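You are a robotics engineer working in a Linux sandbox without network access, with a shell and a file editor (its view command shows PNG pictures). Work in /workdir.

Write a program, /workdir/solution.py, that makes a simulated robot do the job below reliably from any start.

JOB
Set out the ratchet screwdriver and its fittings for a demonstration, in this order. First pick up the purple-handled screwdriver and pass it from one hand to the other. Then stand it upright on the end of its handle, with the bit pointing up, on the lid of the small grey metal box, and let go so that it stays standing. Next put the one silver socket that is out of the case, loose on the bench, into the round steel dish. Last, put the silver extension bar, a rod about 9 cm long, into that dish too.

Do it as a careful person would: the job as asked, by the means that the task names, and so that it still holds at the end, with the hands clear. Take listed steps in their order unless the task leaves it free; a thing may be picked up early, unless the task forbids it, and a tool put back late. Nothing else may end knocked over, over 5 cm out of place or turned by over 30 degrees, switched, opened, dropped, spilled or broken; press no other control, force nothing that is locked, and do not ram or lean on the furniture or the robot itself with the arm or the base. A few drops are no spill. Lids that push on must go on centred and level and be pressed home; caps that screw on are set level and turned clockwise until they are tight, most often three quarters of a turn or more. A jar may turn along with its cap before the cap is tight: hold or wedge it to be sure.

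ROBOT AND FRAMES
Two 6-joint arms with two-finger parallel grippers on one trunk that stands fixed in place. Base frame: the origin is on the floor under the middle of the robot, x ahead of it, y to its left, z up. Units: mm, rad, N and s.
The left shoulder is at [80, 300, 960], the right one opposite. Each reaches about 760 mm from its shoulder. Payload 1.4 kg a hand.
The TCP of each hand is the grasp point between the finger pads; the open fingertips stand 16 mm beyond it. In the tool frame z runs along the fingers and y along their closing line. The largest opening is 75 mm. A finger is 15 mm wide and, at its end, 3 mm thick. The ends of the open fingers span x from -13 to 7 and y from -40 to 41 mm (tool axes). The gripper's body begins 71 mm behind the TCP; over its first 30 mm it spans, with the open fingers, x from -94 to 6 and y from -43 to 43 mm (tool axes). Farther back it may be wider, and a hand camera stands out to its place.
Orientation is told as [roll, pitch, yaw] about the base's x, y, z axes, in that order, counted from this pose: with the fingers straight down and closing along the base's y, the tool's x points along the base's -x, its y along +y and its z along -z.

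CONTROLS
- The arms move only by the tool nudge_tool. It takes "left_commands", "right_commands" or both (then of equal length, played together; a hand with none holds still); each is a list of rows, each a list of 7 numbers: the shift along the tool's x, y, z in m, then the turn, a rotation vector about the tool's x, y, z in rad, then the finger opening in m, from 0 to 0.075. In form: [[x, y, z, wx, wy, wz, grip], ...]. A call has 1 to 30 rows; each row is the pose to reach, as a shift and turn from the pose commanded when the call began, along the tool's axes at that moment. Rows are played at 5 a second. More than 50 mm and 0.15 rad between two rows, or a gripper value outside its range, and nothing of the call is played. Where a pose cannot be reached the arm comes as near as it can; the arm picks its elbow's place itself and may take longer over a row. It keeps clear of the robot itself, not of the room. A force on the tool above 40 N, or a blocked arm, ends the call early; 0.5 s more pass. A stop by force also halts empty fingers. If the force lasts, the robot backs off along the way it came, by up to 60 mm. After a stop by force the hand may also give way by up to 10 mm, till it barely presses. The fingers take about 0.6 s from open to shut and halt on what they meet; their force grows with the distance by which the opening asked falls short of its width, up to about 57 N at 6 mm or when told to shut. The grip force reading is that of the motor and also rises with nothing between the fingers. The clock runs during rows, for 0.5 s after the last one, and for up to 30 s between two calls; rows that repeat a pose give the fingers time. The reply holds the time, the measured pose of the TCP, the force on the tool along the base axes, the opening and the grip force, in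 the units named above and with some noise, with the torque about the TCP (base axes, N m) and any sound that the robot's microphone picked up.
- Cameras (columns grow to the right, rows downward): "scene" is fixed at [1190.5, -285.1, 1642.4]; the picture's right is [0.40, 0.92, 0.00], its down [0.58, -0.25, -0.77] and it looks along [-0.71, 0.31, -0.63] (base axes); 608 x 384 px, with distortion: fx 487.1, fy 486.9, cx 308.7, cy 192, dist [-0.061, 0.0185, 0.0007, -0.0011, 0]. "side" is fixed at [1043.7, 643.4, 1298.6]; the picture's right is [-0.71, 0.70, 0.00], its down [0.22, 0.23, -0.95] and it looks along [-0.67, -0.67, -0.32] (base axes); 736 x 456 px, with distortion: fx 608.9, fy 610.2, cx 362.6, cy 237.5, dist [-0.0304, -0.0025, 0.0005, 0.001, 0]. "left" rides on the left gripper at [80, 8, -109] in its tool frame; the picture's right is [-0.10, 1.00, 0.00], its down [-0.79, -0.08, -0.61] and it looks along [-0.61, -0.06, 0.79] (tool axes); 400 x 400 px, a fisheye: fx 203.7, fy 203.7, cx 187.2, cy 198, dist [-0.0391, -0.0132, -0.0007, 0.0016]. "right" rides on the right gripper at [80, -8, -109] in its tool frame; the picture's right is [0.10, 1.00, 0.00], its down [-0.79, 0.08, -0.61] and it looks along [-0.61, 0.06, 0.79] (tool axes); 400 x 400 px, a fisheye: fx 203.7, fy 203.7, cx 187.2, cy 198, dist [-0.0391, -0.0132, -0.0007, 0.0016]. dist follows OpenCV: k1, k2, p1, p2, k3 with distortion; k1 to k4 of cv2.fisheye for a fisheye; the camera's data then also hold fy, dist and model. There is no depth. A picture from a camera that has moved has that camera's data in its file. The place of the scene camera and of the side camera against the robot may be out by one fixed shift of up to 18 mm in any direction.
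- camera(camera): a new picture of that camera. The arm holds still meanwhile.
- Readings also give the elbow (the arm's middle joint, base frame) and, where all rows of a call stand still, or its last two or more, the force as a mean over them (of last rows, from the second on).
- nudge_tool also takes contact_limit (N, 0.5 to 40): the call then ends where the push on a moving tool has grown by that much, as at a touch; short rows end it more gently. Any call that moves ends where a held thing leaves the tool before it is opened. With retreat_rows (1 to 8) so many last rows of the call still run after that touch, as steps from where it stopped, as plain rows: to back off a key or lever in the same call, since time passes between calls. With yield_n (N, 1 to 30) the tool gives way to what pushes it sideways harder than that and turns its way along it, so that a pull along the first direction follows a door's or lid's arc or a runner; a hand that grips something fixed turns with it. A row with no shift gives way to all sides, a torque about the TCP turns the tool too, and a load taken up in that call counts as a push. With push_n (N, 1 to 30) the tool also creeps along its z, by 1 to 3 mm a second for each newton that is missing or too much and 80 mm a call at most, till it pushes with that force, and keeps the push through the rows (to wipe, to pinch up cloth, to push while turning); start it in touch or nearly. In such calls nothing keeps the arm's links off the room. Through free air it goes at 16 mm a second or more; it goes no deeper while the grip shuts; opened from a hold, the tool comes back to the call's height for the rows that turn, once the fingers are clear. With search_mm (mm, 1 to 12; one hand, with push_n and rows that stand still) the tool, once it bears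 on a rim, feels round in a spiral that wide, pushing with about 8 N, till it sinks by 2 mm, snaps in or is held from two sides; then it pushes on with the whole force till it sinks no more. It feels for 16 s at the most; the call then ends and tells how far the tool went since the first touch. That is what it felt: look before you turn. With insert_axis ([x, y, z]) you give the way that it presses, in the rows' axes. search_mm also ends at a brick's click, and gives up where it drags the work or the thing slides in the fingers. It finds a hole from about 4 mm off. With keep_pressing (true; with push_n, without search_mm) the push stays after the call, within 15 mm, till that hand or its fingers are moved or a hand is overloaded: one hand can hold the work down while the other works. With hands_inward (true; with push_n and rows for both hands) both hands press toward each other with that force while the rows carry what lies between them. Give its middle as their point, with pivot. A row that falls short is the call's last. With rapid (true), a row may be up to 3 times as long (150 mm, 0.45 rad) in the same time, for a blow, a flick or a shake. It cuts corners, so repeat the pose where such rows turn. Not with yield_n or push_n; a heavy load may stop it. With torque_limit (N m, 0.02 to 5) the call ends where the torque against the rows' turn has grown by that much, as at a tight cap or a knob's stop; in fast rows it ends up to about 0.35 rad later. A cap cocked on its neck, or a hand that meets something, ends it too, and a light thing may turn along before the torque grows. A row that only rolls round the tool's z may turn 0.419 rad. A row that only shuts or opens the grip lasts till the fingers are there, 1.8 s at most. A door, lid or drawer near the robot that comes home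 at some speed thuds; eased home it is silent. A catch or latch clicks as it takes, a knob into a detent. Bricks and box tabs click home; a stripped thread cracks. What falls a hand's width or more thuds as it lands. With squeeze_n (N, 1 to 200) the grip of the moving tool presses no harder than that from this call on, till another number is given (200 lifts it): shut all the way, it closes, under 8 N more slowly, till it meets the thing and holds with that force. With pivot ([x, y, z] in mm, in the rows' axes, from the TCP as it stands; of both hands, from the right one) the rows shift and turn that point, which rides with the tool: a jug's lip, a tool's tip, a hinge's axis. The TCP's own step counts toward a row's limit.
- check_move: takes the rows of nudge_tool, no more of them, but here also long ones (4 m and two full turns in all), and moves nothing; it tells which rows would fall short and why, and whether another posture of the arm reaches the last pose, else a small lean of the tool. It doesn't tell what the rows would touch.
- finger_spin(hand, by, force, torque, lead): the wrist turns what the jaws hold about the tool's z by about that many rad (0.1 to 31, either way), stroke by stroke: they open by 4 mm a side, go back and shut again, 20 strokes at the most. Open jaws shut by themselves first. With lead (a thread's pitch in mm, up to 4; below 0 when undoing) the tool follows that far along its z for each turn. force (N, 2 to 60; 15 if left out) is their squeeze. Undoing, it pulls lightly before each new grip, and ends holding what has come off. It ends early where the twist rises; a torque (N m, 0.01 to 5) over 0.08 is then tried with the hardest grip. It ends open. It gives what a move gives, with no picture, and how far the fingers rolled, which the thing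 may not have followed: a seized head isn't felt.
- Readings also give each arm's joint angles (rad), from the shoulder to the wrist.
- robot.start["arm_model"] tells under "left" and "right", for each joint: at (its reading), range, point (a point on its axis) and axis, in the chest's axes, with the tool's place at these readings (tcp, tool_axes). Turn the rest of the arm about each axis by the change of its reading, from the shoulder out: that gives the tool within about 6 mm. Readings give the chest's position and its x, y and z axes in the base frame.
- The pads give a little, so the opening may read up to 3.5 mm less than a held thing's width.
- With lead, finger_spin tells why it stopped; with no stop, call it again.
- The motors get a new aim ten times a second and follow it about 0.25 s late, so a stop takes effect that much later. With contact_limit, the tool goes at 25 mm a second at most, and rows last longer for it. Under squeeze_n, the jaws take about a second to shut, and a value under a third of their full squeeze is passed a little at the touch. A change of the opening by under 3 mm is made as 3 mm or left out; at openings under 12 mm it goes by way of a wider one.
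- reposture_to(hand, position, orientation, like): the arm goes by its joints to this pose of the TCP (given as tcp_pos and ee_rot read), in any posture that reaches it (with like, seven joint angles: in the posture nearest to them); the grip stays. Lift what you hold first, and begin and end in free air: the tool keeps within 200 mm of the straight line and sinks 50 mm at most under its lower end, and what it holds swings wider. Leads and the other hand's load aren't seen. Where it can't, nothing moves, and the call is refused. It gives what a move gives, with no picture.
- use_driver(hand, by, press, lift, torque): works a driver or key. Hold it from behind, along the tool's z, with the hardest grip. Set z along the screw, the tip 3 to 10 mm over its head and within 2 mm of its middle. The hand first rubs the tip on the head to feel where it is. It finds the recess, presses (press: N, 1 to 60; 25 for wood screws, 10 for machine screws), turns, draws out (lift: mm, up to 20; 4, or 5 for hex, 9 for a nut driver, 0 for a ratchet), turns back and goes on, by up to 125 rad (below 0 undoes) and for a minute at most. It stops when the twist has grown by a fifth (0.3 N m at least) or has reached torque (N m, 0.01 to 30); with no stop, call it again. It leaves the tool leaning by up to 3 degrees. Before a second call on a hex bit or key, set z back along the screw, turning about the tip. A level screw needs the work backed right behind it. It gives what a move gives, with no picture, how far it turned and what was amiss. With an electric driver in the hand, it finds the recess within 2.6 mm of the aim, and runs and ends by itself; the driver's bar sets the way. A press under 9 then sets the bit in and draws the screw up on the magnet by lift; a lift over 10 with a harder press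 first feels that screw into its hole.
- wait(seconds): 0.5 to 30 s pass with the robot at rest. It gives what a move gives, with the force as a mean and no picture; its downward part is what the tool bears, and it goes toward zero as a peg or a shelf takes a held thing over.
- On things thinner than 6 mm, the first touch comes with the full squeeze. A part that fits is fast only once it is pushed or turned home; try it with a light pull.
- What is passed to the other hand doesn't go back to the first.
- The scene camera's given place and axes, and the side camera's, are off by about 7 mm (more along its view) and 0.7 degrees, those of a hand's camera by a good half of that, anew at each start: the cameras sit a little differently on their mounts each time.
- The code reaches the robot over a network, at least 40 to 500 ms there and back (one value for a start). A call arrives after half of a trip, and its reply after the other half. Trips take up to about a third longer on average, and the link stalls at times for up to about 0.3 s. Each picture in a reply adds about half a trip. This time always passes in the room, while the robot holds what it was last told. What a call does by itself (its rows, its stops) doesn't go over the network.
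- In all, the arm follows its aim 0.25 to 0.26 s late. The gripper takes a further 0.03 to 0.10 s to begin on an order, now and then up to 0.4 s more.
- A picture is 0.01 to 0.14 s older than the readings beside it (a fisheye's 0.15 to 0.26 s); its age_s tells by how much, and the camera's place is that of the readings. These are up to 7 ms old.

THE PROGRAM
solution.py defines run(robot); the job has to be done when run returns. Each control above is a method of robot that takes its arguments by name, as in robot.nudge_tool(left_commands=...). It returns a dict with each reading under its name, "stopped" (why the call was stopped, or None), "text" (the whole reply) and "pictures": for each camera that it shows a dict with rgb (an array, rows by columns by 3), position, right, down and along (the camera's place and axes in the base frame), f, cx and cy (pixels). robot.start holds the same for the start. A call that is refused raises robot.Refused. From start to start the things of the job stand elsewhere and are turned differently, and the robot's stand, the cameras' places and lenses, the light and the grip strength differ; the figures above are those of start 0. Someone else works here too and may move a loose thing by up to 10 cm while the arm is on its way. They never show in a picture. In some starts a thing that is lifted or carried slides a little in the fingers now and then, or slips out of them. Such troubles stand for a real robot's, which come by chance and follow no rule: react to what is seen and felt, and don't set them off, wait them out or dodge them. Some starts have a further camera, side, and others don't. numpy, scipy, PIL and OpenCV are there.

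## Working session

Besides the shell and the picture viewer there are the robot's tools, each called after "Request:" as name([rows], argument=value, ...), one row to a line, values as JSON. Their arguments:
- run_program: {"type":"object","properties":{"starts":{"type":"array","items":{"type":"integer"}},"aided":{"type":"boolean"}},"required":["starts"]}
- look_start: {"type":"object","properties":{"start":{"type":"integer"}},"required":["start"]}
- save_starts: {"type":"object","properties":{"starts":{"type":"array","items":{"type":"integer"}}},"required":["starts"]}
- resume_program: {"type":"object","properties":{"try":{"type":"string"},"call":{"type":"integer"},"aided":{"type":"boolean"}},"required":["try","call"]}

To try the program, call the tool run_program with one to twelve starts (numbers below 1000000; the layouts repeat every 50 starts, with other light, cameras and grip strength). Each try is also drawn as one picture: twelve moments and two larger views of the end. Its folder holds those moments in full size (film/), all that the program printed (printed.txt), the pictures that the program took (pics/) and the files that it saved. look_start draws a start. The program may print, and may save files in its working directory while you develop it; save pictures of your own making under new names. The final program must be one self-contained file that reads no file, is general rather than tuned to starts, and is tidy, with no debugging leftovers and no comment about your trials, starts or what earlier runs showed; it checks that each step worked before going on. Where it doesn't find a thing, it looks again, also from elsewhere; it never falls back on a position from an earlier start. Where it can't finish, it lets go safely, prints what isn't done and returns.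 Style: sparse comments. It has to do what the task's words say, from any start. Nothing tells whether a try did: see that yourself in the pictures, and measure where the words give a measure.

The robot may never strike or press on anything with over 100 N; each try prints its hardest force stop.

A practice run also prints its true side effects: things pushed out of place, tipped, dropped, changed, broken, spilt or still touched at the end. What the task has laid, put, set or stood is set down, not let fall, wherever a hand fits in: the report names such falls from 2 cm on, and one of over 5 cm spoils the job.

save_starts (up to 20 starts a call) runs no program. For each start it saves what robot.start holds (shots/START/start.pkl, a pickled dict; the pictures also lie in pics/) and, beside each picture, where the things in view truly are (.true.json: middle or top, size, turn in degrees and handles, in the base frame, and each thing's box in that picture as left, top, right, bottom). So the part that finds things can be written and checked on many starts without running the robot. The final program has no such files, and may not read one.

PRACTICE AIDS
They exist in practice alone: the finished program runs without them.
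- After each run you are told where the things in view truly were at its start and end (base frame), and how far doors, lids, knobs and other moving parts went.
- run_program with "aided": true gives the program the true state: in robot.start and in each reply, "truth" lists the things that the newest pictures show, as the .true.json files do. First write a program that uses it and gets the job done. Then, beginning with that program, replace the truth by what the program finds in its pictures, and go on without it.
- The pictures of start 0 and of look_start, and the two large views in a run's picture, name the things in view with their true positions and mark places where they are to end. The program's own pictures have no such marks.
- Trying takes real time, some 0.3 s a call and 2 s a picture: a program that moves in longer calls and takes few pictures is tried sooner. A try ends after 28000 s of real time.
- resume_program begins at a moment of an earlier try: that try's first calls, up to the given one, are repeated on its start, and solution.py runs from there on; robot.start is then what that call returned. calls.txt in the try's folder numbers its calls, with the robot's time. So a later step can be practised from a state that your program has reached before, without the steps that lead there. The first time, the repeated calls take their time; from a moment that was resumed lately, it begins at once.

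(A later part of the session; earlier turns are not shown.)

```bash
cd /workdir && cat src/30_view.py src/40_world.py
```

```text
# ---------------------------------------------------------------- pictures

AREA = np.array([[280, -700], [920, 500]])
# Seen from above: height, half length, half width, corner radius, gap to the plain bench around it.
MARKS = dict(box=(LID, 60, 40, 4, 4), dish=(DISH_RIM, 75, 75, 75, 4), socket=(BENCH + 20, 9, 9, 9, 9),
             bar=(BENCH + 6, 44, 5, 2, 7), driver=(BENCH + 16, 50, 14, 6, 10))


def resting(name, x, y, yaw):
    """The ways in which a thing seen at this spot can rest on the bench."""
    if name == 'driver':
        return [lying(x - 57 * np.cos(yaw), y - 57 * np.sin(yaw), BENCH + 14.5, yaw, 0.03)]
    if name == 'bar':
        return [lying(x, y, BENCH + 5.8, a, -0.03) for a in (yaw, yaw + np.pi)]
    if name == 'socket':
        return [pose([x, y, BENCH + 12.5])] + [lying(x, y, BENCH + 9, a) for a in np.arange(4) * np.pi / 4]
    return [pose([x, y, BENCH], about(Z, yaw))]


def sample(image, uv):
    flat = uv.reshape(-1, uv.shape[-2], 2).astype(np.float32)
    values = cv2.remap(image, flat, None, cv2.INTER_LINEAR, borderMode=cv2.BORDER_REPLICATE)
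    return values.reshape(uv.shape[:-1] + image.shape[2:])


def blur(jacobian):
    """By what factor an edge is less certain for being so close that a shape's own error shows."""
    return np.hypot(0.95, 0.5 * np.linalg.norm(jacobian[:, :3], axis=1))


class View:
    def __init__(self, name, picture):
        self.name, self.lens = name, picture
        axes = np.array([picture['right'], picture['down'], picture['along']]).T
        self.stated = pose(picture['position'], Rotation.from_matrix(axes).as_matrix())
        self.camera = self.stated
        self.rgb = cv2.GaussianBlur(picture['rgb'].astype(np.float32), (0, 0), 0.6)
        r, g, b = np.log(self.rgb + 8).transpose(2, 0, 1)
        v, u = np.indices(g.shape)
        self.field = (np.hypot(u - picture['cx'], v - picture['cy']) < 207) | (picture['model'] != 'fisheye')
        self.cover([])
        warm = r - b
        wood = (warm > 0.25) & (r > g) & (g > b) & (g > np.log(60)) & (self.rgb[..., 0] < 250)
        self.usable = wood.mean() > 0.04 or name in HANDS
        tan, tint, light = (np.median(c[wood]) if wood.any() else 0.0 for c in (warm, g - (r + b) / 2, g))
        metal = np.clip((tan - warm - 0.04) / 0.3, 0, 1)
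        purple = np.clip((np.minimum(r, b + 0.1) - g + tint - 0.1) / 0.25, 0, 1)
        striped = cv2.dilate(purple, cv2.getStructuringElement(cv2.MORPH_ELLIPSE, (7, 7)))
        self.colours = np.dstack([striped, metal * (1 - purple), purple, light - g]).astype(np.float32)

    @property
    def eye(self):
        return self.camera[:3, 3]

    def project(self, points):
        x, y, z = np.moveaxis((points - self.eye) @ self.camera[:3, :3], -1, 0)
        k = self.lens['dist']
        if self.lens['model'] == 'fisheye':
            r = np.maximum(np.hypot(x, y), 1e-9)
            t = np.minimum(np.arctan2(r, z), 1.5)
            scale = t * np.polyval([k[3], k[2], k[1], k[0], 1], t * t) / r
            u, v = x * scale, y * scale
        else:
            x, y = (np.clip(c / np.maximum(z, 1), -1.5, 1.5) for c in (x, y))
            r2 = x * x + y * y
            scale = np.polyval([k[4], k[1], k[0], 1], r2)
            u = x * scale + 2 * k[2] * x * y + k[3] * (r2 + 2 * x * x)
            v = y * scale + 2 * k[3] * x * y + k[2] * (r2 + 2 * y * y)
        return np.stack([self.lens['cx'] + self.lens['f'] * u, self.lens['cy'] + self.lens['fy'] * v], -1)

    def cover(self, groups):
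        """Leave out of account what lies behind these convex groups of balls."""
        self.free = self.field.astype(np.float32)
        angle = np.arange(8) * np.pi / 4
        for centres, radii in groups:
            ahead = unit(centres - self.eye) @ self.camera[:3, 2] > 0.25
            rims = np.c_[np.cos(angle), np.sin(angle)] @ self.camera[:3, :2].T * radii[ahead, None, None]
            if ahead.any():
                uv = self.project(centres[ahead, None] + rims).reshape(-1, 2)
                cv2.fillConvexPoly(self.free, cv2.convexHull(np.rint(uv).astype(np.int32)), 0)

    def shows(self, uv):
        inside = np.all((uv > 2) & (uv < np.array(self.free.shape[::-1]) - 3), -1)
        return inside & (sample(self.free, uv) > 0.9)

    def hues(self, x, y, z):
        """How metal, purple and dark these places are, and whether they are seen."""
        uv = self.project(np.stack(np.broadcast_arrays(x, y, z), -1))
        seen = self.shows(uv).astype(np.float32)
        return *np.moveaxis(sample(self.colours, uv)[..., METAL:], -1, 0) * seen, seen

    def brink(self):
        """Where the bench's near edge runs."""
        x, y = np.meshgrid(np.arange(AREA[0, 0], 390, 3.0), np.arange(*AREA[:, 1], 8.0), indexing='ij')
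        metal, purple, dark, seen = self.hues(x, y, BENCH)
        plain = (seen * (metal + purple < 0.3) * (dark < 0.6)).sum(1)
        return x[(seen.sum(1) > 10) & (plain < 0.4 * seen.sum(1)), 0].max(initial=AREA[0, 0])

    def shaft(self, x, y):
        """How plainly a shaft leads away from a handle at this spot, and its bearing."""
        yaw, run = np.arange(120)[:, None] * np.pi / 60, np.arange(85, 155, 7)
        cos, sin = np.cos(yaw), np.sin(yaw)
        middle, *beside = (self.hues(x + run * cos - side * sin, y + run * sin + side * cos, BENCH + 19)
                           for side in (0, -25, 25))
        clutter = np.maximum(*(metal + purple + 1 - seen for metal, purple, _, seen in beside))
        line = (middle[0] - clutter).mean(1)
        return line.max(), yaw[line.argmax(), 0]

    def scan(self, name, area, brink):
        """Likely resting poses of a thing, rated by its colour against the plain bench around it."""
        height, length, width, corner, gap = MARKS[name]
        cell = 4 if length > 55 else 2
        x, y = np.meshgrid(*(np.arange(low, high, cell, float) for low, high in area.T), indexing='ij')
        metal, purple, dark, seen = self.hues(x, y, height)
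        seen *= x + (x - self.eye[0]) * (height - BENCH) / max(self.eye[2] - height, 1) > brink + 4
        span = int((np.hypot(length, width) + gap + 14) / cell)
        u, v = np.mgrid[-span:span + 1, -span:span + 1] * cell

        def mean(value, zone):
            return cv2.filter2D(value, -1, zone / zone.sum(), borderType=cv2.BORDER_CONSTANT)

        yaws, scores = np.arange(18 if length != width else 1) * np.pi / 18, []
        for yaw in yaws:
            a, b = np.abs(u * np.cos(yaw) + v * np.sin(yaw)), np.abs(v * np.cos(yaw) - u * np.sin(yaw))
            out = np.hypot(np.maximum(a - length + corner, 0), np.maximum(b - width + corner, 0)) - corner
            around = (out > gap) & (out < gap + 14)
            share = mean(seen, around) + 0.01
            clutter = (mean((metal + purple) * seen, around) + 0.03) / share
            own = purple if name == 'driver' else metal * (seen if length < 45 else 0.4 + 0.6 * seen)
            scores.append(mean(own, out < 0) - clutter * (1 if length > 45 else 2))
        best, turned = np.max(scores, 0), yaws[np.argmax(scores, 0)]
        if name == 'socket':
            best = np.minimum(best, 3 * (cv2.dilate(dark, np.uint8(out < 0)) - mean(dark * seen, around) / share))
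        reach = np.hypot(x - BASES['left'][0], np.abs(y) - BASES['left'][1])
        grazed = self.eye[2] - BENCH < 0.25 * np.hypot(x - self.eye[0], y - self.eye[1])
        best[(x < brink + 5) | (reach > 740 + 100 * (name == 'dish')) | grazed] = 0
        found = []
        for _ in range(4):
            at = np.unravel_index(best.argmax(), best.shape)
            ways = [(best[at], turned[at])]
            if name == 'driver':
                line, yaw = self.shaft(x[at], y[at])
                ways = [(min(best[at], line), yaw), (0, turned[at]), (0, turned[at] + np.pi)]
            if best[at] > 0.2:
                found += [(mark, T) for mark, yaw in ways for T in resting(name, x[at], y[at], yaw)]
            best[np.hypot(x - x[at], y - y[at]) < length + 10] = 0
        return found

    def detail(self, dish):
        """The fine pattern of light and dark seen through the dish's opening."""
        x, y = np.mgrid[-66:67:2, -66:67:2]
        dark = sample(self.colours, self.project(np.dstack([x, y, 0 * x + DISH_RIM - BENCH]) + dish[:3, 3]))[..., DARK]
        return (cv2.GaussianBlur(dark, (0, 0), 0.8) - cv2.GaussianBlur(dark, (0, 0), 3)) * (np.hypot(x, y) < 66)

    def edges(self, uv, normal, colour, reach):
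        """Place and weight of the edges that cross each normal, which points out of the thing."""
        steps = np.arange(-reach - 2.5, reach + 2.6, 0.5)
        line = uv[:, None] + steps[:, None] * normal[:, None]
        side = normal[:, None, ::-1] * [1, -1]
        rgb = sum(sample(self.rgb, line + k * side) for k in (-1, 0, 1)) / 3
        change = rgb[:, 2:] - rgb[:, :-2]
        mean = change.mean(-1)
        size = np.sqrt(mean ** 2 + 3 * ((change - mean[..., None]) ** 2).sum(-1))
        before, here, after = size[:, 3:-5], size[:, 4:-4], size[:, 5:-3]
        peak = (here > before) & (here >= after)
        place = steps[5:-5] + 0.25 * (before - after) / np.minimum(before - 2 * here + after, -1e-6) * peak
        contrast = (here / (0.03 * rgb[:, 5:-5].mean(-1) + 1.5)) ** 2
        across = np.where(colour == STRIPED, 5, 2)[:, None, None]
        inner, outer = (sample(self.colours, line[:, 5:-5] + k * normal[:, None]) for k in (-2, across))
        step = (inner - outer)[np.arange(len(uv)), :, colour % ANY]
        faint, strong = np.clip(0.5 + 1.5 * step, 0.15, 1), np.clip(0.1 + 2 * step, 0.05, 1)
        match = np.choose(colour[:, None], [strong, faint, strong, strong, 0.7])
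        return place, peak * match * contrast / (1 + contrast)

    def silhouette(self, outline, T):
        """The outline's points, their outward normals in the picture, and the colours expected inside."""
        rows = outline(apply(inv(T), self.eye[None])[0])
        points, tangent, inward = apply(T, rows[:, :3]), rows[:, 3:6] @ T[:3, :3].T, rows[:, 6:9] @ T[:3, :3].T
        uv = self.project(points)
        normal = unit(self.project(points + 0.1 * tangent) - uv)[:, ::-1] * [1, -1]
        normal *= np.where(((self.project(points + 0.1 * inward) - uv) * normal).sum(1) > 0, -1, 1)[:, None]
        return points, normal, rows[:, 9].astype(int)

    def contrast(self, name, T, moves, width):
        """How much more of a thing's colour lies inside its outline than outside, after each of these moves."""
        points, normal, colour = self.silhouette(OUTLINES[name], T)
        uv, normal = self.project(apply(moves, points[colour != ANY])), normal[colour != ANY]
        hue = cv2.GaussianBlur(self.colours[..., PURPLE if name == 'driver' else METAL] * self.free, (0, 0), width / 2)
        inner, outer = uv - 0.7 * width * normal, uv + 1.3 * width * normal
        return ((sample(hue, inner) - sample(hue, outer)) * self.shows(outer)).sum(1) / max(len(normal), 1)

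    def trace(self, outline, T):
        """Visible outline points with their normals, and how far a twist of T moves them along those."""
        points, normal, colour = self.silhouette(outline, T)
        uv = self.project(points)
        slide = np.stack([((self.project(points + 0.1 * axis) - uv) * normal).sum(1) * 10 for axis in np.eye(3)], 1)
        seen = self.shows(uv)
        jacobian = np.hstack([slide, np.cross(points - T[:3, 3], slide)])
        return uv[seen], normal[seen], colour[seen], jacobian[seen], seen.mean()

    def fit(self, outline, prior, spread, start, limit):
        """Fit an outline to the picture's edges: its pose, the information gained, the share that matches."""
        rng = np.random.default_rng(0)
        firmness, T = inv(spread), start
        jacobian = self.trace(outline, T)[3]
        first = np.clip(2.5 * np.sqrt((jacobian @ spread * jacobian).sum(1).max(initial=0)), 4, limit)
        last = np.rint(2 * blur(jacobian).max(initial=1))
        for reach in [r for r in np.rint(first / [1, 2, 4, 8]) if r > last] + [last]:
            uv, normal, colour, jacobian, share = self.trace(outline, T)
            if share < 0.35:
                return T, np.zeros((6, 6)), 0.0
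            place, weight = self.edges(uv, normal, colour, reach)
            away, gain, twist = twist_to(prior, T), 25 / len(uv), np.zeros(6)
            slack = blur(jacobian)[:, None]
            if reach > last:
                offsets = np.arange(-reach - 1, reach + 1.1, 0.5)
                misfit = (place[:, None] - offsets[:, None]) / slack[..., None]
                table = (weight[:, None] * np.exp(-misfit ** 2 / 1.5)).max(-1)
                table[:, [0, -1]] = 0
                scatter = inv(firmness + jacobian.T @ jacobian / len(uv) * 12 / reach ** 2)
                for count in (2000, 600, 400, 300, 300):
                    steps = rng.multivariate_normal(np.zeros(6), scatter, count)
                    tries = twist + steps * rng.uniform(0.2, 1.4, (count, 1))
                    cell = np.clip(np.rint((tries @ jacobian.T - offsets[0]) * 2), 0, len(offsets) - 1).astype(int)
                    score = 3 * gain * table[np.arange(len(uv)), cell].sum(1)
                    score -= 0.5 * ((tries + away) @ firmness * (tries + away)).sum(1)
                    best = tries[np.argsort(-score)[:20]]
                    twist, scatter = best[0], 0.8 * np.cov(best.T) + 0.15 * scatter
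            for width in (1.0, 0.8, 0.7, 0.7):
                moved = jacobian @ twist
                near = weight * np.exp(-0.5 * ((place - moved[:, None]) / (width * slack)) ** 2)
                chosen = np.arange(len(uv)), near.argmax(1)
                weighted = jacobian * near[chosen][:, None] * gain / (0.4 * slack) ** 2
                information = weighted.T @ jacobian
                twist = np.linalg.solve(information + firmness, weighted.T @ place[chosen] - firmness @ away)
            T = twisted(T, twist)
        return T, information, float(near[chosen].mean())


# ---------------------------------------------------------------- what is known

PLAY, DRIFT = np.radians([0.15, 0.15])
ARM_DOUBTS = {'': np.diag(np.radians([0.4, 0.3, 0.3, 2.8, 1.5, 2.1]) ** 2), ' play': PLAY ** 2 * np.eye(6),
              ' base': doubt([2, 2, 1.5], 0.2), ' eye': doubt([2.5, 2.5, 4.8], 0.35)}
DOUBTS = {'scene eye': doubt([11, 11, 14], 0.6), 'side eye': doubt([11, 11, 14], 0.6),
          **{hand + part: spread for hand in HANDS for part, spread in ARM_DOUBTS.items()}}
# The joints' errors shift the tool little at the arm's home pose.
HOME = {hand: inverse(hand, facing([300, 300 * SIDE[hand], 885], 0, 0)) for hand in HANDS}
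ZEROING = {hand: rates(hand, HOME[hand]) * np.repeat([-0.91, 0], 3) for hand in HANDS}
LEAN = np.array([-1.7, 0.5, 1.4, 0, -0.01, 0])
COMPASS = np.vstack([Z, about(Z, np.arange(72) * np.pi / 36) @ X])
SLOT = {name: slice(6 * i, 6 * i + 6) for i, name in enumerate([*DOUBTS, *OUTLINES])}
SLANT = dict(driver=2.5, socket=4, bar=3, dish=0.6, box=0.6, fingers=0.5)
MATCH = dict(driver=0.4, socket=0.42, bar=0.42, dish=0.5, box=0.48)


class World:
    """Kalman filter over the errors of the joints and cameras and the poses of the things."""

    def __init__(self):
        self.state = np.zeros(6 * len(SLOT))
        self.spread = np.zeros((len(self.state),) * 2)
        for name, block in DOUBTS.items():
            self.spread[SLOT[name], SLOT[name]] = block
        self.joints, self.sag, self.opening = {}, {}, {}
        self.things, self.holder, self.merit, self.brinks = {}, {}, {}, {}
        self.blanks = {name: [] for name in OUTLINES}  # places where a thing seemed to be and was not
        self.loose = set()  # things that have been in a hand, and so may be anywhere

    def read(self, reply):
        for hand in HANDS:
            axes = Rotation.from_euler('xyz', reply[hand + '_ee_rot']).as_matrix() * [-1, 1, -1]
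            q = inverse(hand, pose(reply[hand + '_tcp_pos'], axes))
            moved = np.abs(q - self.joints.get(hand, q))
            play, keep = SLOT[hand + ' play'], np.ones(len(self.state))
            keep[play] = np.exp(-moved / 0.05)
            self.state *= keep
            self.spread *= np.outer(keep, keep)
            self.spread[play, play] += np.diag(1 - keep[play] ** 2) * PLAY ** 2
            self.spread[SLOT[hand], SLOT[hand]] += np.diag(moved) * DRIFT ** 2
            self.joints[hand], self.opening[hand] = q, reply[hand + '_grip_width']
            self.sag[hand] = DROOP - SOFTNESS * rates(hand, q, HEFT)[:, 2]

    def errors(self, hand, state=None):
        """How an arm's base is displaced, and how far its joints stand from their readings."""
        state = self.state if state is None else state
        fixed, base = state[..., SLOT[hand]], pose(BASES[hand])
        footing = twisted(base, LEAN + state[..., SLOT[hand + ' base']] + fixed @ ZEROING[hand]) @ inv(base)
        return footing, fixed + state[..., SLOT[hand + ' play']] + self.sag[hand]

    def frames(self, hand, q, state=None):
        footing, offset = self.errors(hand, state)
        return [footing @ T for T in links(hand, q + offset)]

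    def solve(self, hand, tool):
        """The joint readings at which the tool truly has this pose."""
        footing, offset = self.errors(hand)
        return inverse(hand, inv(footing) @ tool) - offset

    def tool(self, hand, state=None):
        return self.frames(hand, self.joints[hand], state)[3]

    def balls(self, hand, q=None, opening=None):
        frames = self.frames(hand, self.joints[hand] if q is None else q)
        return [(apply(frames[link], balls[:, :3]), balls[:, 3])
                for link, balls in arm_parts(self.opening[hand] if opening is None else opening)]

    def camera(self, view, state):
        T, error = view.stated, state[..., SLOT[view.name + ' eye']]
        if view.name in HANDS:
            T = self.tool(view.name, state) @ inv(forward(view.name, self.joints[view.name])) @ T
        return T @ pose(error[..., :3], turn(error[..., 3:]))

    def thing(self, name, state=None):
        T = twisted(self.things[name], (self.state if state is None else state)[..., SLOT[name]])
        return self.tool(self.holder[name], state) @ T if name in self.holder else T

    def held_by(self, hand):
        return next((name for name, holder in self.holder.items() if holder == hand), None)

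    def in_hand(self, name):
        return twisted(self.things[name], self.state[SLOT[name]])

    def forget(self, name):
        for record in (self.things, self.holder, self.merit):
            record.pop(name, None)
        self.state[SLOT[name]] = self.spread[SLOT[name]] = self.spread[:, SLOT[name]] = 0

    def put(self, name, T, spread):
        self.forget(name)
        self.things[name], self.spread[SLOT[name], SLOT[name]] = T, spread

    def grip(self, name, hand):
        """The pads centre the thing's axis between them."""
        T = inv(self.tool(hand)) @ self.thing(name)
        along, flat = T[:3, 3] @ T[:3, 2], unit(T[:3, 2] * [1, 0, 1])
        place = (T[:3, 3] - along * T[:3, 2]) * [1, 0, 1] + along * flat
        self.put(name, pose(place, aligning(T[:3, 2], flat) @ T[:3, :3]), doubt(0.5, 1.0))
        self.holder[name] = hand
        self.loose.add(name)
        self.loosen(name, 3, 4)

    def loosen(self, name, shift, degrees):
        """Allow for a slide between the pads."""
        lever = np.eye(6)
        lever[:3, 3:] = -skew(self.in_hand(name)[:3, 3])
        self.spread[SLOT[name], SLOT[name]] += lever @ doubt([shift, 0, shift], [0, degrees, 0]) @ lever.T

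    def expect(self, view, name, where):
        """The pose at which something should appear, its change with the state, and its spread."""
        states = self.state + np.vstack([0 * self.state, 1e-4 * np.eye(len(self.state))])
        cameras = self.camera(view, states)
        view.camera = cameras[0]
        T = cameras[0] @ inv(cameras) @ where(states)
        turns = Rotation.from_matrix(T[1:, :3, :3] @ T[0, :3, :3].T).as_rotvec()
        change = np.c_[T[1:, :3, 3] - T[0, :3, 3], turns].T / 1e-4
        return T[0], change, change @ self.spread @ change.T + fit_noise(view, name, T[0])

    def measure(self, view, name, where, start=None, limit=12):
        prior, change, spread = self.expect(view, name, where)
        T, information, match = view.fit(OUTLINES.get(name, fingers_outline), prior, spread,
                                         prior if start is None else start, limit)
        gain = self.spread @ change.T @ inv(spread)
        self.state += gain @ twist_to(prior, T)
        self.spread -= gain @ (spread - inv(inv(spread) + information)) @ gain.T
        return match

    def calibrate(self, view):
        trial = copy.deepcopy(self)
        view.cover([])
        if trial.measure(view, 'fingers', lambda state: trial.tool(view.name, state)) > 0.5:
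            vars(self).update(vars(trial))

    def screen(self, view, name=None, T=None):
        """Mask the arms and the other things: those that may hide the thing at T, or for a search all of them."""
        view.camera = self.camera(view, self.state)
        groups = [(centres, radii + (1.5 if hand == view.name else 18 if T is None else 4)) for hand in HANDS
                  for centres, radii in self.balls(hand)]
        things = [(apply(self.thing(other), points), np.full(len(points), 5.0))
                  for other in self.things if other != name for points in skin(other)]
        if T is None:
            return view.cover(groups + things)
        own = apply(T, np.vstack(skin(name)))
        depth = np.linalg.norm(own - view.eye, axis=1).mean()
        sight = (np.vstack([own, view.eye]) @ COMPASS.T).min(0) + 4
        view.cover([group for group in groups if np.linalg.norm(group[0] - view.eye, axis=1).min() < depth]
                   + [group for group in things if ((group[0] @ COMPASS.T).max(0) > sight).all()])

    def propped(self, name, T):
        """Whether a thing that has fallen here may have come to rest on the box."""
        return (name in self.loose and 'box' in self.things and T[2, 3] < LID
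                and distance('box', self.thing('box'), apply(T, np.vstack(skin(name)))).min() < 15)

    def attempt(self, view, name, start=None):
        """A copy of the world with the thing fitted, where it is expected or from another start."""
        trial = copy.deepcopy(self)

        def where(state):
            return trial.thing(name, state)

        if start is not None:
            if name in self.things:
                prior, _, spread = self.expect(view, name, where)
                start = pose(start[:3, 3], nearest_axes(name, start, prior))
                away = twist_to(prior, start)
            if name not in self.things or away @ inv(spread + doubt(3, 3)) @ away > 16:
                rise, tilt = (25, 14) if self.propped(name, start) else (0.6, 0.4)
                trial.put(name, start, doubt([30, 30, rise], [tilt, tilt, 20]))
        self.screen(view, name, trial.thing(name) if start is None else start)
        return trial.measure(view, name, where, start, 24 if start is None else 9), trial

    def locate(self, view, name, search):
        """Refine the thing's pose from a picture, or find it anew on the bench; tell how well it matched."""
        match, best = self.attempt(view, name) if name in self.things else (0.0, None)
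        if name in self.holder:
            slid = copy.deepcopy(self)
            slid.loosen(name, 9, 12)
            rival, trial = slid.attempt(view, name)
            if rival > max(match + 0.05, MATCH[name] + 0.08):
                match, best = rival, trial
        elif search:
            match, best = self.search(view, name, match) or (match, best)
        if match <= MATCH[name]:
            return 0.0
        vars(self).update(vars(best))
        return match

    def search(self, view, name, match):
        """The best fit anywhere on the bench, if it beats what speaks for the thing's known place."""
        view.camera = self.camera(view, self.state)
        area, starts, found, leader = AREA, [], None, MATCH[name] + 0.2
        spot = self.thing(name)[:2, 3] if name in self.things else np.zeros(2)
        known = self.merit.get(name, 0) + 0.05
        if match > MATCH[name]:
            area, leader = np.clip(spot + [[-170], [170]], *AREA), match + 0.4
        elif name in self.things and view.trace(OUTLINES[name], self.thing(name))[4] < 0.7:
            leader = max(leader, known)
        elif name == 'socket' and name in self.things:
            starts = [(0.25, T) for T in resting(name, *spot, 0)]
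        elif name == 'driver' and name in self.loose and 'box' in self.things:
            starts = [(0.25, pose(lid_point(self, place))) for place in SPOTS]
        self.screen(view, name)
        brink = max([view.brink(), *self.brinks.values()])
        for mark, start in view.scan(name, area, brink) + starts:
            if mark < 0.2 and name in self.things:
                continue
            rival, trial = self.attempt(view, name, start)
            merit = rival + 0.4 * mark - 0.08 * (name == 'socket' and start[2, 2] < 0.5)
            merit -= 0.3 * (1 - view.trace(OUTLINES[name], start)[4])
            merit -= 0.2 * any(np.linalg.norm(start[:2, 3] - blank) < 30 for blank in self.blanks[name])
            if rival > MATCH[name] and merit > max(leader, known * (np.linalg.norm(start[:2, 3] - spot) > 170)):
                leader, found = merit, (rival, trial)
                trial.merit[name] = merit
        return found

    def register(self, view):
        """Guess afresh how a hand is turned: so that the things' colours fall inside their outlines in its picture."""
        hand, slot, rng = view.name, SLOT[view.name], np.random.default_rng(0)
        self.state[slot] = self.spread[slot] = self.spread[:, slot] = 0
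        view.camera = self.camera(view, self.state)
        view.cover(self.balls(hand))
        prior = DOUBTS[hand]
        best, scatter = np.zeros((1, 6)), 2 * prior
        for count, width in ((5000, 4), (1500, 3), (800, 2), (800, 2)):
            states = np.tile(self.state, (count, 1))
            states[:, slot] = rng.multivariate_normal(best[0], scatter, count)
            moves = view.camera @ inv(self.camera(view, states))
            score = sum(view.contrast(name, self.thing(name), moves, width) for name in self.things)
            score -= 0.006 * (states[:, slot] ** 2 / np.diag(prior)).sum(1)
            best = states[np.argsort(-score)[:25], slot]
            scatter = np.cov(best.T) + 0.1 * scatter
        axes = rates(hand, self.joints[hand])[:, 3:].T
        gain = prior @ axes.T @ inv(axes @ prior @ axes.T + np.radians(1) ** 2 * np.eye(3)) @ axes
        self.state[slot], self.spread[slot, slot] = gain @ best[0], prior - gain @ prior


def fit_noise(view, name, T):
    """What a fit may be out by, however sharp the edges: most of all in depth and in slant."""
    arm = T[:3, 2] * (65 if name == 'driver' else 0)
    sight = T[:3, 3] + arm - view.eye
    along = np.outer(unit(sight), unit(sight))
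    noise, lever = doubt(0.4, 0.2), np.eye(6)
    noise[:3, :3] += sight @ sight * (0.012 ** 2 * along + (0.6 / view.lens['f']) ** 2 * (np.eye(3) - along))
    noise[3:, 3:] += np.radians(SLANT[name]) ** 2 * (np.eye(3) - along)
    lever[:3, 3:] = skew(arm)
    return lever @ noise @ lever.T


def nearest_axes(name, T, reference):
    """Of the axes that show the thing as T does, those nearest to the reference's."""
    if name == 'box':
        return T[:3, :3] @ about(Z, np.pi * (T[:3, 0] @ reference[:3, 0] < 0))
    axis = T[:3, 2] * (-1 if name == 'socket' and T[:3, 2] @ reference[:3, 2] < 0 else 1)
    return aligning(reference[:3, 2], axis) @ reference[:3, :3]
```

```bash
cd /workdir && cat src/50_plan.py src/60_rig.py
```

```text
# ---------------------------------------------------------------- planning

SPOTS = [(0, 0), (-26, -10), (-26, 10), (26, -10), (26, 10)]
STRIDE = np.array([520, 480, 380, 230, 190, 110])
OPENING = dict(offer=WIDE, stand=WIDE, driver=52, socket=40, bar=36)
LETTING_GO, RESTS = dict(socket=31, bar=24), dict(socket=12.5, bar=6)
PAD = dict(driver=np.zeros(3), socket=np.array([0, 0, 9.0]), bar=np.array([3, 0, 14.0]))
# A grasp is: place along the thing's axis, turn about the vertical, lean toward its far end, which end that is,
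# and turn round the axis. For each use: the usual grasp and the bounds.
GRASPS = {use: np.array(rows, float) for use, rows in dict(
    offer=[(39, 0, 0.5, 1, 0), (37, -0.05, 0.4, 1, 0), (41, 0.05, 0.8, 1, 0)],
    stand=[(78, 0, -0.06, 1, 0), (76, -0.05, -0.1, 1, 0), (79, 0.05, 0.04, 1, 0)],
    driver=[(76, 0, 0.35, 1, 0), (28, -0.55, 0, -1, -0.42), (80, 0.55, 0.86, 1, 0.42)],
    socket=[(0, 0, 0.75, 1, 0), (0, -0.7, 0, -1, 0), (0, 0.7, 0.9, 1, 0)],
    bar=[(29, 0, 0.8, 1, 0), (0, -0.8, 0, -1, 0), (37, 0.8, 0.92, 1, 0)]).items()}


def spare(world, hand, q, opening, near=None, lift=0.0):
    """Room in mm, for each set of joint angles: from the limits, the bench, each thing and the other arm.

    Less room is asked around the thing named near, and what is held counts as raised by lift."""
    groups, load = world.balls(hand, q, opening), world.held_by(hand)
    tool = world.frames(hand, q)[3]
    centres, radii = np.concatenate([c for c, _ in groups], 1), np.concatenate([r for _, r in groups])
    radii = radii + np.minimum(1.5 + 0.05 * np.linalg.norm(centres - tool[:, None, :3, 3], axis=-1), 13)
    if load:
        points = apply(tool @ world.in_hand(load), np.vstack(skin(load))) + lift * Z
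        centres, radii = np.concatenate([points, centres], 1), np.c_[np.full(points.shape[:2], 3.0), radii]
    tips = np.linalg.norm(centres - tool[:, None, :3, 3], axis=-1) < 20 + opening / 2
    above = (centres[..., 2] - BENCH - radii + 6 * tips)[:, :-len(groups[-1][1])]
    room = [150 * np.minimum(q - LOWEST, HIGHEST - q).min(1), above.min(1)]
    for name in world.things:
        if name != load:
            T = world.thing(name)
            extra = 12 * (name == 'driver' and name != near and T[2, 2] > 0.7) - (name == near)
            room.append((distance(name, T, centres) - radii).min(1) - extra)
    other = OTHER[hand]
    if other in world.joints:
        balls, sizes = map(np.concatenate, zip(*world.balls(other)))
        gaps = cdist(centres.reshape(-1, 3), balls)
        gaps -= sizes
        room.append((gaps.min(1).reshape(radii.shape) - radii).min(1))
    return np.stack(room, 1)


def strain(world, hand, poses, opening, near=None, lift=0.0, comfort=6.0):
    """Cost of passing through these tool poses: under 100 if all can be reached with room to spare."""
    q = [world.solve(hand, T) for T in poses]
    excess = np.max([np.maximum(LOWEST - angles, angles - HIGHEST).max(1) for angles in q], 0)
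    cost, within = 1000 + 3000 * excess, excess < 0
    if within.any():
        room = np.min([spare(world, hand, angles[within], opening, near, lift) for angles in q], 0)
        cost[within] = 8 * (np.clip(1 - room / comfort, 0, 1) ** 2).sum(1)
        cost[within] += (room.min(1) < 0) * (100 + 10 * np.minimum(-room.min(1), 80))
    return cost


def cheapest(cost, low, high, count=1200):
    """Random search that narrows in on the cheapest choice within the bounds."""
    rng = np.random.default_rng(0)
    low, high = np.array(low, float), np.array(high, float)
    tries = rng.uniform(low, high, (count, len(low)))
    values = cost(tries)
    for _ in range(9):
        order = np.argsort(values)[:24]
        a, b, c = (tries[order[rng.integers(24, size=count // 8)]] for _ in range(3))
        fresh = np.clip(a + 0.6 * (b - c) + rng.normal(0, 0.015, a.shape) * (high - low), low, high)
        tries, values = np.vstack([tries[order], fresh]), np.r_[values[order], cost(fresh)]
    return tries[values.argmin()], values.min()


def route(world, hand, goal, opening, near=None):
    """Joint waypoints to the goal that keep well clear of everything."""
    start, rng = world.joints[hand], np.random.default_rng(0)
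    ends = spare(world, hand, np.array([start, goal]), opening, near)
    wanted = np.r_[0, 45, np.full(ends.shape[1] - 2, 20)]

    def length(a, b):
        return np.linalg.norm((a - b) * STRIDE, axis=-1)

    def clear(a, b, slack, extra=0):
        q = np.linspace(a, b, 3 + int(length(a, b) / 14))
        asked = np.minimum(*(room + 0.12 * length(q, end)[:, None] for room, end in zip(ends, (start, goal))))
        return (spare(world, hand, q, opening, near) > np.minimum(asked - 2, wanted + extra) - slack).all()

    def effort(way):
        return length(way[..., 1:, :], way[..., :-1, :]).sum(-1) + forward(hand, way)[..., 1:3, 2, 3].sum(-1)

    def tightened(way, slack):
        """A shorter and lower way, as far as one is found with more room still."""
        for i in np.tile([1, 2], 70):
            tries = np.tile(way, (12, 1, 1))
            tries[:, i] += rng.uniform(0, 0.3) * ((way[i - 1] + way[i + 1]) / 2 - way[i])
            tries[:, i] += rng.normal(0, rng.uniform(0.02, 0.2), (12, 6))
            better = next(iter(tries[effort(tries) < effort(way)]), None)
            if better is not None and all(clear(better[i], better[i + k], slack, 10) for k in (-1, 1)):
                way = better
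        return way[1:]

    for slack in (0, 8):
        if clear(start, goal, slack):
            return [goal]
        ways = [[end] + [via for via in end + rng.normal(size=(90, 6)) * rng.uniform(0.05, 0.45, (90, 1))
                         if clear(end, via, slack)] for end in (start, goal)]
        tries = np.array([(start, a, b, goal) for a in ways[0] for b in ways[1]])
        tries = tries[np.argsort(effort(tries))]
        for way in (*tries[:40], *tries[40::max(len(tries) // 250, 1)]):
            if clear(way[1], way[2], slack):
                return tightened(way, slack)
    raise Trouble(f'the {hand} arm has no clear way')


def radial(axis, toward, around, lean):
    """Tool axes for gripping across an axis, coming in along toward, turned round the axis by around."""
    return squared(axis, toward) @ about(Z, around) @ about(Y, np.pi / 2 - lean)


def grasp(name, T, choice):
    along, swerve, lean, sign, around = np.moveaxis(choice, -1, 0)
    if np.abs(T[..., 2, 2]).max() > 0.7:
        axis, point = X, T[..., :3, 3] + 5 * Z
    else:
        axis = T[..., :3, 2] * np.where(sign > 0, 1, -1)[..., None]
        point = T[..., :3, 3] + along[..., None] * (T[..., :3, 2] if name == 'driver' else -axis)
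    axes = about(Z, swerve) @ radial(axis, -Z, around, lean)
    tool = pose(point - axes @ PAD[name], axes)
    tips = np.stack(grid((-6, 7), (-1, 1), [16.3]), 1) * [1, OPENING[name] / 2 + 3, 1]
    floor = np.where(point[..., 2] > LID + 3, LID + 3, BENCH + 1.3)
    return shifted(tool, np.maximum(floor - apply(tool, tips)[..., 2].min(-1), 0)[..., None] * Z)


def backed(T, height):
    """The tool drawn up and a little back from a pose."""
    return shifted(T, height * (Z - 0.4 * T[..., :3, 2] * [1, 1, 0]))


def plan_grasp(world, hand, name, use=None):
    T, (usual, low, high) = world.thing(name), GRASPS.get(use, GRASPS[name])
    weights, opening = [0.25, 40, 14, 0, 60], OPENING.get(use, OPENING[name])
    if abs(T[2, 2]) > 0.7:
        low, high, weights = [0, -np.pi, 0, 1, 0], [0, np.pi, 0.95, 1, 0], [0, 0, 14, 0, 0]

    def cost(choice):
        tool = grasp(name, T, choice)
        habit = np.abs(choice - usual) @ weights + 1.5 * inverse(hand, tool)[:, 4] ** 2
        return habit + strain(world, hand, [backed(tool, h) for h in (0, 25, 60)], opening, name)

    return cheapest(cost, low, high)


def holding(world, hand, name, tool):
    """The world as it will be once the thing is taken from this tool pose."""
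    after = copy.deepcopy(world)
    after.put(name, inv(tool) @ world.thing(name), doubt(1, 1))
    after.holder[name] = hand
    return after


def over_dish(world, name, choice):
    """Tool pose for letting go, and the held thing's surface there."""
    yaw, pitch, roll, dx, dy, height = np.moveaxis(choice, -1, 0)
    tool = facing(np.zeros(3), yaw, pitch, roll)
    points = apply(tool @ world.in_hand(name), np.vstack(skin(name)))
    middle, dish = points.mean(-2), world.thing('dish')[:3, 3]
    step = np.stack([dish[0] + dx - middle[..., 0], dish[1] + dy - middle[..., 1],
                     DISH_FLOOR + height - points[..., 2].min(-1)], -1)
    return shifted(tool, step), points + step[..., None, :]


def plan_release(world, hand, name):
    """Where in the dish the thing can be let go lowest; the cost is mostly its fall in mm."""
    dish, held = world.thing('dish')[:2, 3], world.in_hand(name)
    heading = bearing(hand, dish)

    def cost(choice):
        tool, points = over_dish(world, name, choice)
        T = tool @ held
        fall = np.maximum(T[:, 2, 3] - DISH_FLOOR - RESTS[name], choice[:, 5])
        habit = fall + 3 * choice[:, 2] ** 2 + 1.5 * np.abs(inverse(hand, tool)[:, 5] - world.joints[hand][5])
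        habit += 12 * np.maximum(np.linalg.norm(points[..., :2] - dish, axis=-1).max(1) - 64, 0)
        if name == 'socket':
            habit += 0.15 * np.maximum(38 - np.abs((T[:, :2, 3] - dish) @ [-np.sin(heading), np.cos(heading)]), 0)
        else:
            line = T[:, None, :2, 3] + unit(T[:, None, :2, 2]) * np.linspace(-45, 45, 13)[:, None]
            habit += 2 * np.maximum(np.linalg.norm(line - dish, axis=-1).max(1) + 0.25 * fall - 61, 0)
            if 'socket' in world.things:
                habit += 0.6 * np.maximum(28 - np.linalg.norm(line - world.thing('socket')[:2, 3], axis=-1).min(1), 0)
        return habit + 0.6 * strain(world, hand, [backed(tool, h) for h in (0, 20, 45)], LETTING_GO[name], 'dish', 8, 4)

    return cheapest(cost, [heading - 1.2, 0.2, -1.2, -55, -55, 0], [heading + 1.2, 1.4, 1.2, 55, 55, 36], 4000)


def plan_stow(world, name):
    """The hand that should take the thing, and whether it should put it in the dish itself."""
    taking, placing = {}, {}
    for hand in HANDS:
        apart = alone(world, hand)
        choice, taking[hand] = plan_grasp(apart, hand, name)
        tool = grasp(name, world.thing(name), choice if taking[hand] < 100 else GRASPS[name][0])
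        placing[hand] = plan_release(holding(apart, hand, name, tool), hand, name)[1]
    return min(((taking[first] + placing[last] + 12 * (first != last), first, first == last)
                for first in HANDS for last in HANDS if taking[first] < 100), default=(1000, None, False))


def alone(world, hand):
    """The world without the other arm, which can make way."""
    apart = copy.deepcopy(world)
    del apart.joints[OTHER[hand]]
    return apart


def on_bench(world, name, choice):
    """Tool pose that lays the held thing at a spot, turned as wanted, and the thing's pose there."""
    x, y, yaw = np.moveaxis(choice, -1, 0)
    held, hand = world.in_hand(name), world.holder[name]
    down = -world.tool(hand)[2, :3]
    if abs(held[:3, 2] @ down) > 0.7 and name == 'socket':
        own = pose(held[:3, 3], squared(-np.sign(held[:3, 2] @ down) * held[:3, 2], Z))
        rest = pose(np.stack([x, y, 0 * x + BENCH + 12.5], -1), about(Z, yaw))
    else:
        own = pose(held[:3, 3], squared(held[:3, 2], Z))
        height, slope = dict(driver=(15, 0.03), bar=(5.8, -0.03), socket=(9, 0))[name]
        rest = lying(x, y, BENCH + height, yaw, slope)
    tool = rest @ inv(own)
    lowest = apply(tool, np.array([[-6, 0, 16], [7, 0, 16], [87, 0, -116]]))[..., 2] - [0, 0, 28]
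    return shifted(tool, (np.maximum(BENCH - lowest.min(-1), 0) + 0.7)[..., None] * Z), rest


def crowding(world, points, wanted):
    return sum(np.maximum(wanted - distance(name, world.thing(name), points).min(1), 0) for name in world.things)


def plan_relay(world, hand, name, taker, use):
    """A free spot on the bench where the taker gets a good hold of the thing, or as near to one as can be."""
    later = alone(world, taker)
    later.forget(name)

    def cost(choice):
        tool, rest = on_bench(world, name, choice)
        usual = GRASPS.get(use, GRASPS[name])[0] + choice[:, 2:] * [0, rest[0, 2, 2] > 0.7, 0, 0, 0]
        hold, points = grasp(name, rest, usual), apply(rest, np.vstack(skin(name)))
        edge = np.maximum(420 - points[..., 0].min(1), 0) + np.maximum(points[..., 0].max(1) - 690, 0)
        way = np.linalg.norm(tool[:, :3, 3] - world.tool(hand)[:3, 3], axis=1)
        laying = strain(world, hand, [tool, backed(tool, 60)], OPENING[name], None, 12, 12)
        taking = strain(later, taker, [hold, backed(hold, 60)], OPENING.get(use, OPENING[name]), None, 0, 12)
        wishes = crowding(later, points, 45) + edge + 0.01 * way + laying + np.minimum(taking, 45 + 0.008 * taking)
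        return np.where(laying < 100, 100 * wishes / (100 + wishes), wishes)

    return cheapest(cost, [400, -420, -np.pi], [640, 420, np.pi], 3200)


def plumb(world, foot, yaw):
    """Tool pose that holds the screwdriver upright with its butt at foot."""
    held = world.in_hand('driver')
    return pose(foot, about(Z, yaw)) @ inv(pose(held[:3, 3], squared(held[:3, 2], Z)))


def lid_point(world, spot):
    return apply(world.thing('box'), np.r_[spot, LID - BENCH][None])[0]


def plan_spots(world):
    """Places on the lid, best first: its middle, unless the screwdriver would hinder the rest of the job there."""
    def hindrance(spot=None):
        after = copy.deepcopy(world)
        after.forget('driver')
        if spot:
            after.put('driver', pose(lid_point(world, spot)), doubt(1, 1))
        return sum(plan_stow(after, name)[0] for name in ('socket', 'bar') if name in world.things)

    middle = hindrance(SPOTS[0])
    if middle < hindrance() + 12:
        return SPOTS
    return sorted(SPOTS, key=lambda spot: hindrance(spot) + 10 if any(spot) else middle)


def withdrawn(tool):
    return shifted(tool @ pose(-50 * Z), 35 * Z)


def plan_stand(world, spots):
    """The first of the spots that the taker can reach with the screwdriver upright, and its bearing there."""
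    for spot in spots:
        def cost(choice):
            tool = plumb(world, lid_point(world, spot), choice[:, 0])
            poses = [tool, shifted(tool, 40 * Z), withdrawn(tool)]
            return strain(world, TAKER, poses, WIDE, 'box', 12, 15) + 4 * (choice[:, 0] + 0.5) ** 2

        (yaw,), value = cheapest(cost, [-2], [2], 200)
        if value < 100:
            break
    return (spot, yaw), value


def second_hold(world, tool, choice):
    """The taker's tool pose on the handle, across from the giver's."""
    along, around, lean = np.moveaxis(choice, -1, 0)
    T = tool @ world.in_hand('driver')
    axes = radial(T[..., :3, 2], -tool[..., :3, 2], around, lean)
    return pose(T[..., :3, 3] + along[..., None] * T[..., :3, 2], axes)


def plan_offer(world):
    """The giver's tool pose that offers the screwdriver level and low over free bench."""
    held, apart, later = world.in_hand('driver'), alone(world, GIVER), alone(world, TAKER)
    own = pose(held[:3, 3], squared(held[:3, 2], Z))
    later.forget('driver')

    def offer(choice):
        x, y, z, yaw, slope, swing = np.moveaxis(choice, -1, 0)[:6]
        return lying(x, y, z, yaw, slope) @ pose(np.zeros(3), about(Z, swing)) @ inv(own)

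    def cost(choice):
        tool = offer(choice)
        hold = second_hold(world, tool, GRASPS['stand'][0, :3] + choice[:, 6:] * [0, 1, 0])
        shadow = apply(tool @ held, np.arange(0, 221, 20)[:, None] * Z) * [1, 1, 0] + (BENCH + 10) * Z
        habit = np.abs(choice - [440, 0, 965, 0, 0.1, 1.0, 1.1]) @ [0.05, 0.02, 0.15, 5, 10, 8, 8]
        return (habit + 0.12 * crowding(later, shadow, 55)
                + strain(apart, GIVER, [tool, tool @ pose(-80 * Z)], WIDE, None, 0, 25)
                + strain(later, TAKER, [hold, hold @ pose(-80 * Z)], WIDE, None, 0, 25))

    choice, value = cheapest(cost, [390, -200, 955, -0.5, 0, 0.6, 0.6], [500, 150, 1040, 0.5, 0.7, 1.3, 1.3], 2400)
    return offer(choice), value


def plan_take(world):
    usual, low, high = GRASPS['stand'][:, :3]

    def cost(choice):
        hold = second_hold(world, world.tool(GIVER), choice)
        habit = np.abs(choice - usual - [0, 1.1, 0]) @ [0.6, 5, 50]
        return habit + sum(strain(world, TAKER, [hold @ pose(-back * Z)], opening, 'driver', 0, 12)
                           for back, opening in ((80, WIDE), (0, WIDE), (0, 42))) / 2

    return cheapest(cost, low + [0, 0.3, 0], high + [3, 1.4, 0], 400)


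def plan_view(world, hand, target, heading, span, slope):
    """A tool pose whose camera sees the target on about that heading and slope, from about that far."""
    def tool(choice):
        yaw, pitch, dip, far = np.moveaxis(choice, -1, 0)
        sight = about(Z, yaw) @ about(Y, dip) @ X
        return facing(target - far[..., None] * sight, yaw, pitch) @ pose([-80, 0, 109])

    def cost(choice):
        rise = np.pi / 2 - choice[:, 1] - choice[:, 2]
        habit = 30 * (choice[:, 0] - heading) ** 2 + 0.08 * np.abs(choice[:, 3] - span) + 60 * (rise - 0.3) ** 2
        return habit + 10 * (choice[:, 2] - slope) ** 2 + strain(world, hand, [tool(choice)], WIDE, None, 0, 35)

    low, high = [heading - 1, 0.2, slope - 0.3, span - 30], [heading + 1, 1.5, slope + 0.6, span + 160]
    choice, value = cheapest(cost, low, high, 600)
    return tool(choice), value


# ---------------------------------------------------------------- moving and looking

WIDTHS = dict(driver=(25, 36), socket=(13.5, 27), bar=(5.5, 13.5))


class Rig:
    def __init__(self, robot):
        self.robot, self.world = robot, World()
        self.world.read(robot.start)
        self.fixed = [name for name in robot.start['pictures'] if name not in HANDS]
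        self.aim = {hand: forward(hand, self.world.joints[hand]) for hand in HANDS}
        self.lag = {hand: np.zeros(6) for hand in HANDS}
        self.jaws, self.gape = dict.fromkeys(HANDS, WIDE), dict.fromkeys(HANDS, WIDE)
        self.upset = set()
        self.reply, self.view = robot.start, None

    def note(self, hand, reply, moved=True):
        self.reply = reply
        self.world.read(reply)
        halted = reply['stopped'] or (moved and 'out of reach' in reply['text'] and 'out of reach')
        for arm in HANDS:
            if reply['stopped'] or (halted and arm == hand):
                self.aim[arm] = forward(arm, self.world.joints[arm])
                self.upset.add(arm)
            self.lag[arm] = np.clip(inverse(arm, self.aim[arm]) - self.world.joints[arm], -0.09, 0.09)
        for name, holder in list(self.world.holder.items()):
            if self.jaws[holder] == 0 and self.world.opening[holder] < WIDTHS[name][0] - 2:
                self.world.forget(name)
                raise Trouble(f'the {name} has left the {holder} hand')
        if halted:
            raise Trouble(f'the {hand} arm was halted: {halted}')

    def play(self, hand, poses, **options):
        poses = np.concatenate([poses, poses[-1:], poses[-1:]])
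        for batch in np.array_split(poses, np.ceil(len(poses) / 30)):
            steps = inv(self.aim[hand]) @ batch
            rows = np.c_[steps[:, :3, 3] / 1000, Rotation.from_matrix(steps[:, :3, :3]).as_rotvec(),
                         np.full(len(batch), self.jaws[hand] / 1000)]
            reply = self.robot.nudge_tool(**{hand + '_commands': rows.tolist()}, **options)
            self.aim[hand] = batch[-1]
            self.note(hand, reply, np.abs(rows[:, :6]).max() > 1e-6)

    def command(self, hand, q):
        """The joint angles to ask for, so that the arm comes to rest at these readings."""
        asked = q + self.lag[hand]
        asked += max(LOWEST[2] - 0.03 - asked[2], 0) * np.array([0, -0.5, 1, -0.5, 0, 0])
        return np.clip(asked, LOWEST - 0.05, HIGHEST + 0.05)

    def travel(self, hand, tool, near=None):
        """Go to a tool pose round whatever is in the way."""
        way = route(self.world, hand, self.world.solve(hand, tool), self.world.opening[hand], near)
        stops = [inverse(hand, self.aim[hand])] + [self.command(hand, q) for q in way]
        fine = forward(hand, np.vstack([np.linspace(a, b, 200) for a, b in zip(stops, stops[1:])]))
        steps = inv(fine[:-1]) @ fine[1:]
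        effort = np.maximum(np.linalg.norm(steps[:, :3, 3], axis=1) / 30,
                            Rotation.from_matrix(steps[:, :3, :3]).magnitude() / 0.1).cumsum()
        share = np.linspace(0, 1, 3 + int(1.25 * effort[-1]))[1:]
        share -= 0.25 * np.sin(2 * np.pi * share) / (2 * np.pi)
        self.play(hand, fine[1:][np.searchsorted(effort, share * effort[-1]).clip(max=len(effort) - 1)])

    def shift(self, hand, q, step):
        twist = twist_to(self.aim[hand], forward(hand, self.command(hand, q)))
        count = 1 + int(max(np.linalg.norm(twist[:3]) / step, np.linalg.norm(twist[3:]) / 0.07))
        self.play(hand, twisted(self.aim[hand], np.linspace(0, twist, count + 1)[1:]))

    def slide(self, hand, tool, step=14, within=np.inf, tries=4):
        """Go straight to a tool pose, and correct until it is reached within so many mm."""
        for _ in range(tries):
            self.shift(hand, self.world.solve(hand, tool), step)
            if apart_by(self.world.tool(hand), tool) < within:
                return

    def lower(self, hand, tool, within=1.6):
        """Go down to a tool pose. Friction makes corrections jerky, so they are damped and never go back up."""
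        for damping in (0, 120, 120, 120, 120):
            q = self.world.joints[hand]
            motion = rates(hand, q) * np.repeat([1, 100], 3)
            gain = np.linalg.solve(motion @ motion.T + damping ** 2 * np.eye(6), motion @ motion.T)
            self.shift(hand, q + gain @ (self.world.solve(hand, shifted(tool, 0.5 * Z)) - q), 5)
            if self.world.tool(hand)[2, 3] < tool[2, 3] + within:
                return

    def clasp(self, hand, opening, squeeze=200):
        self.jaws[hand], self.gape[hand] = opening, opening or self.gape[hand]
        self.play(hand, self.aim[hand][None], squeeze_n=squeeze)

    def unload(self, hand, name):
        """Let go of a thing that has been set down and catch it again at once: the arm relaxes, the thing settles."""
        world = self.world
        T, slack = world.thing(name), (world.opening[hand] + 4.5) / 1000
        rows = [[0] * 6 + [opening] for opening in (slack, 0, 0, slack, 0, 0)]
        self.note(hand, self.robot.nudge_tool(**{hand + '_commands': rows}), False)
        world.put(name, T, doubt(1, 1))
        world.grip(name, hand)

    def realign(self, hand):
        """Make the robot's commanded pose the known one again; the hand must be in free air."""
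        T = self.aim[hand]
        self.upset.discard(hand)
        angles = Rotation.from_matrix(T[:3, :3] * [-1, 1, -1]).as_euler('xyz')
        try:
            reply = self.robot.reposture_to(hand=hand, position=T[:3, 3].tolist(), orientation=angles.tolist(),
                                            like=list(self.reply[hand + '_joint angles']))
        except self.robot.Refused:
            return
        self.note(hand, reply)

    def look(self, camera, names, search=(), picture=None, afresh=False):
        """Take a picture and tell which of these things it shows; those in search may be anywhere."""
        world = self.world
        view = self.view = View(camera, picture or self.robot.camera(camera=camera)['pictures'][camera])
        if not view.usable:
            return set()
        if camera in HANDS and world.opening[camera] > WIDE - 1:
            world.calibrate(view)
        if afresh and len(world.things) > 1:
            world.register(view)
        seen = {name for name in OUTLINES if name in names and (name in search or name in world.things)
                and world.locate(view, name, name in search)}
        world.screen(view)
        if camera in self.fixed or afresh:
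            world.brinks[camera] = view.brink()
        return seen


def apart_by(A, B):
    twist = twist_to(A, B)
    return max(np.linalg.norm(twist[:3]), 100 * np.linalg.norm(twist[3:]))
```

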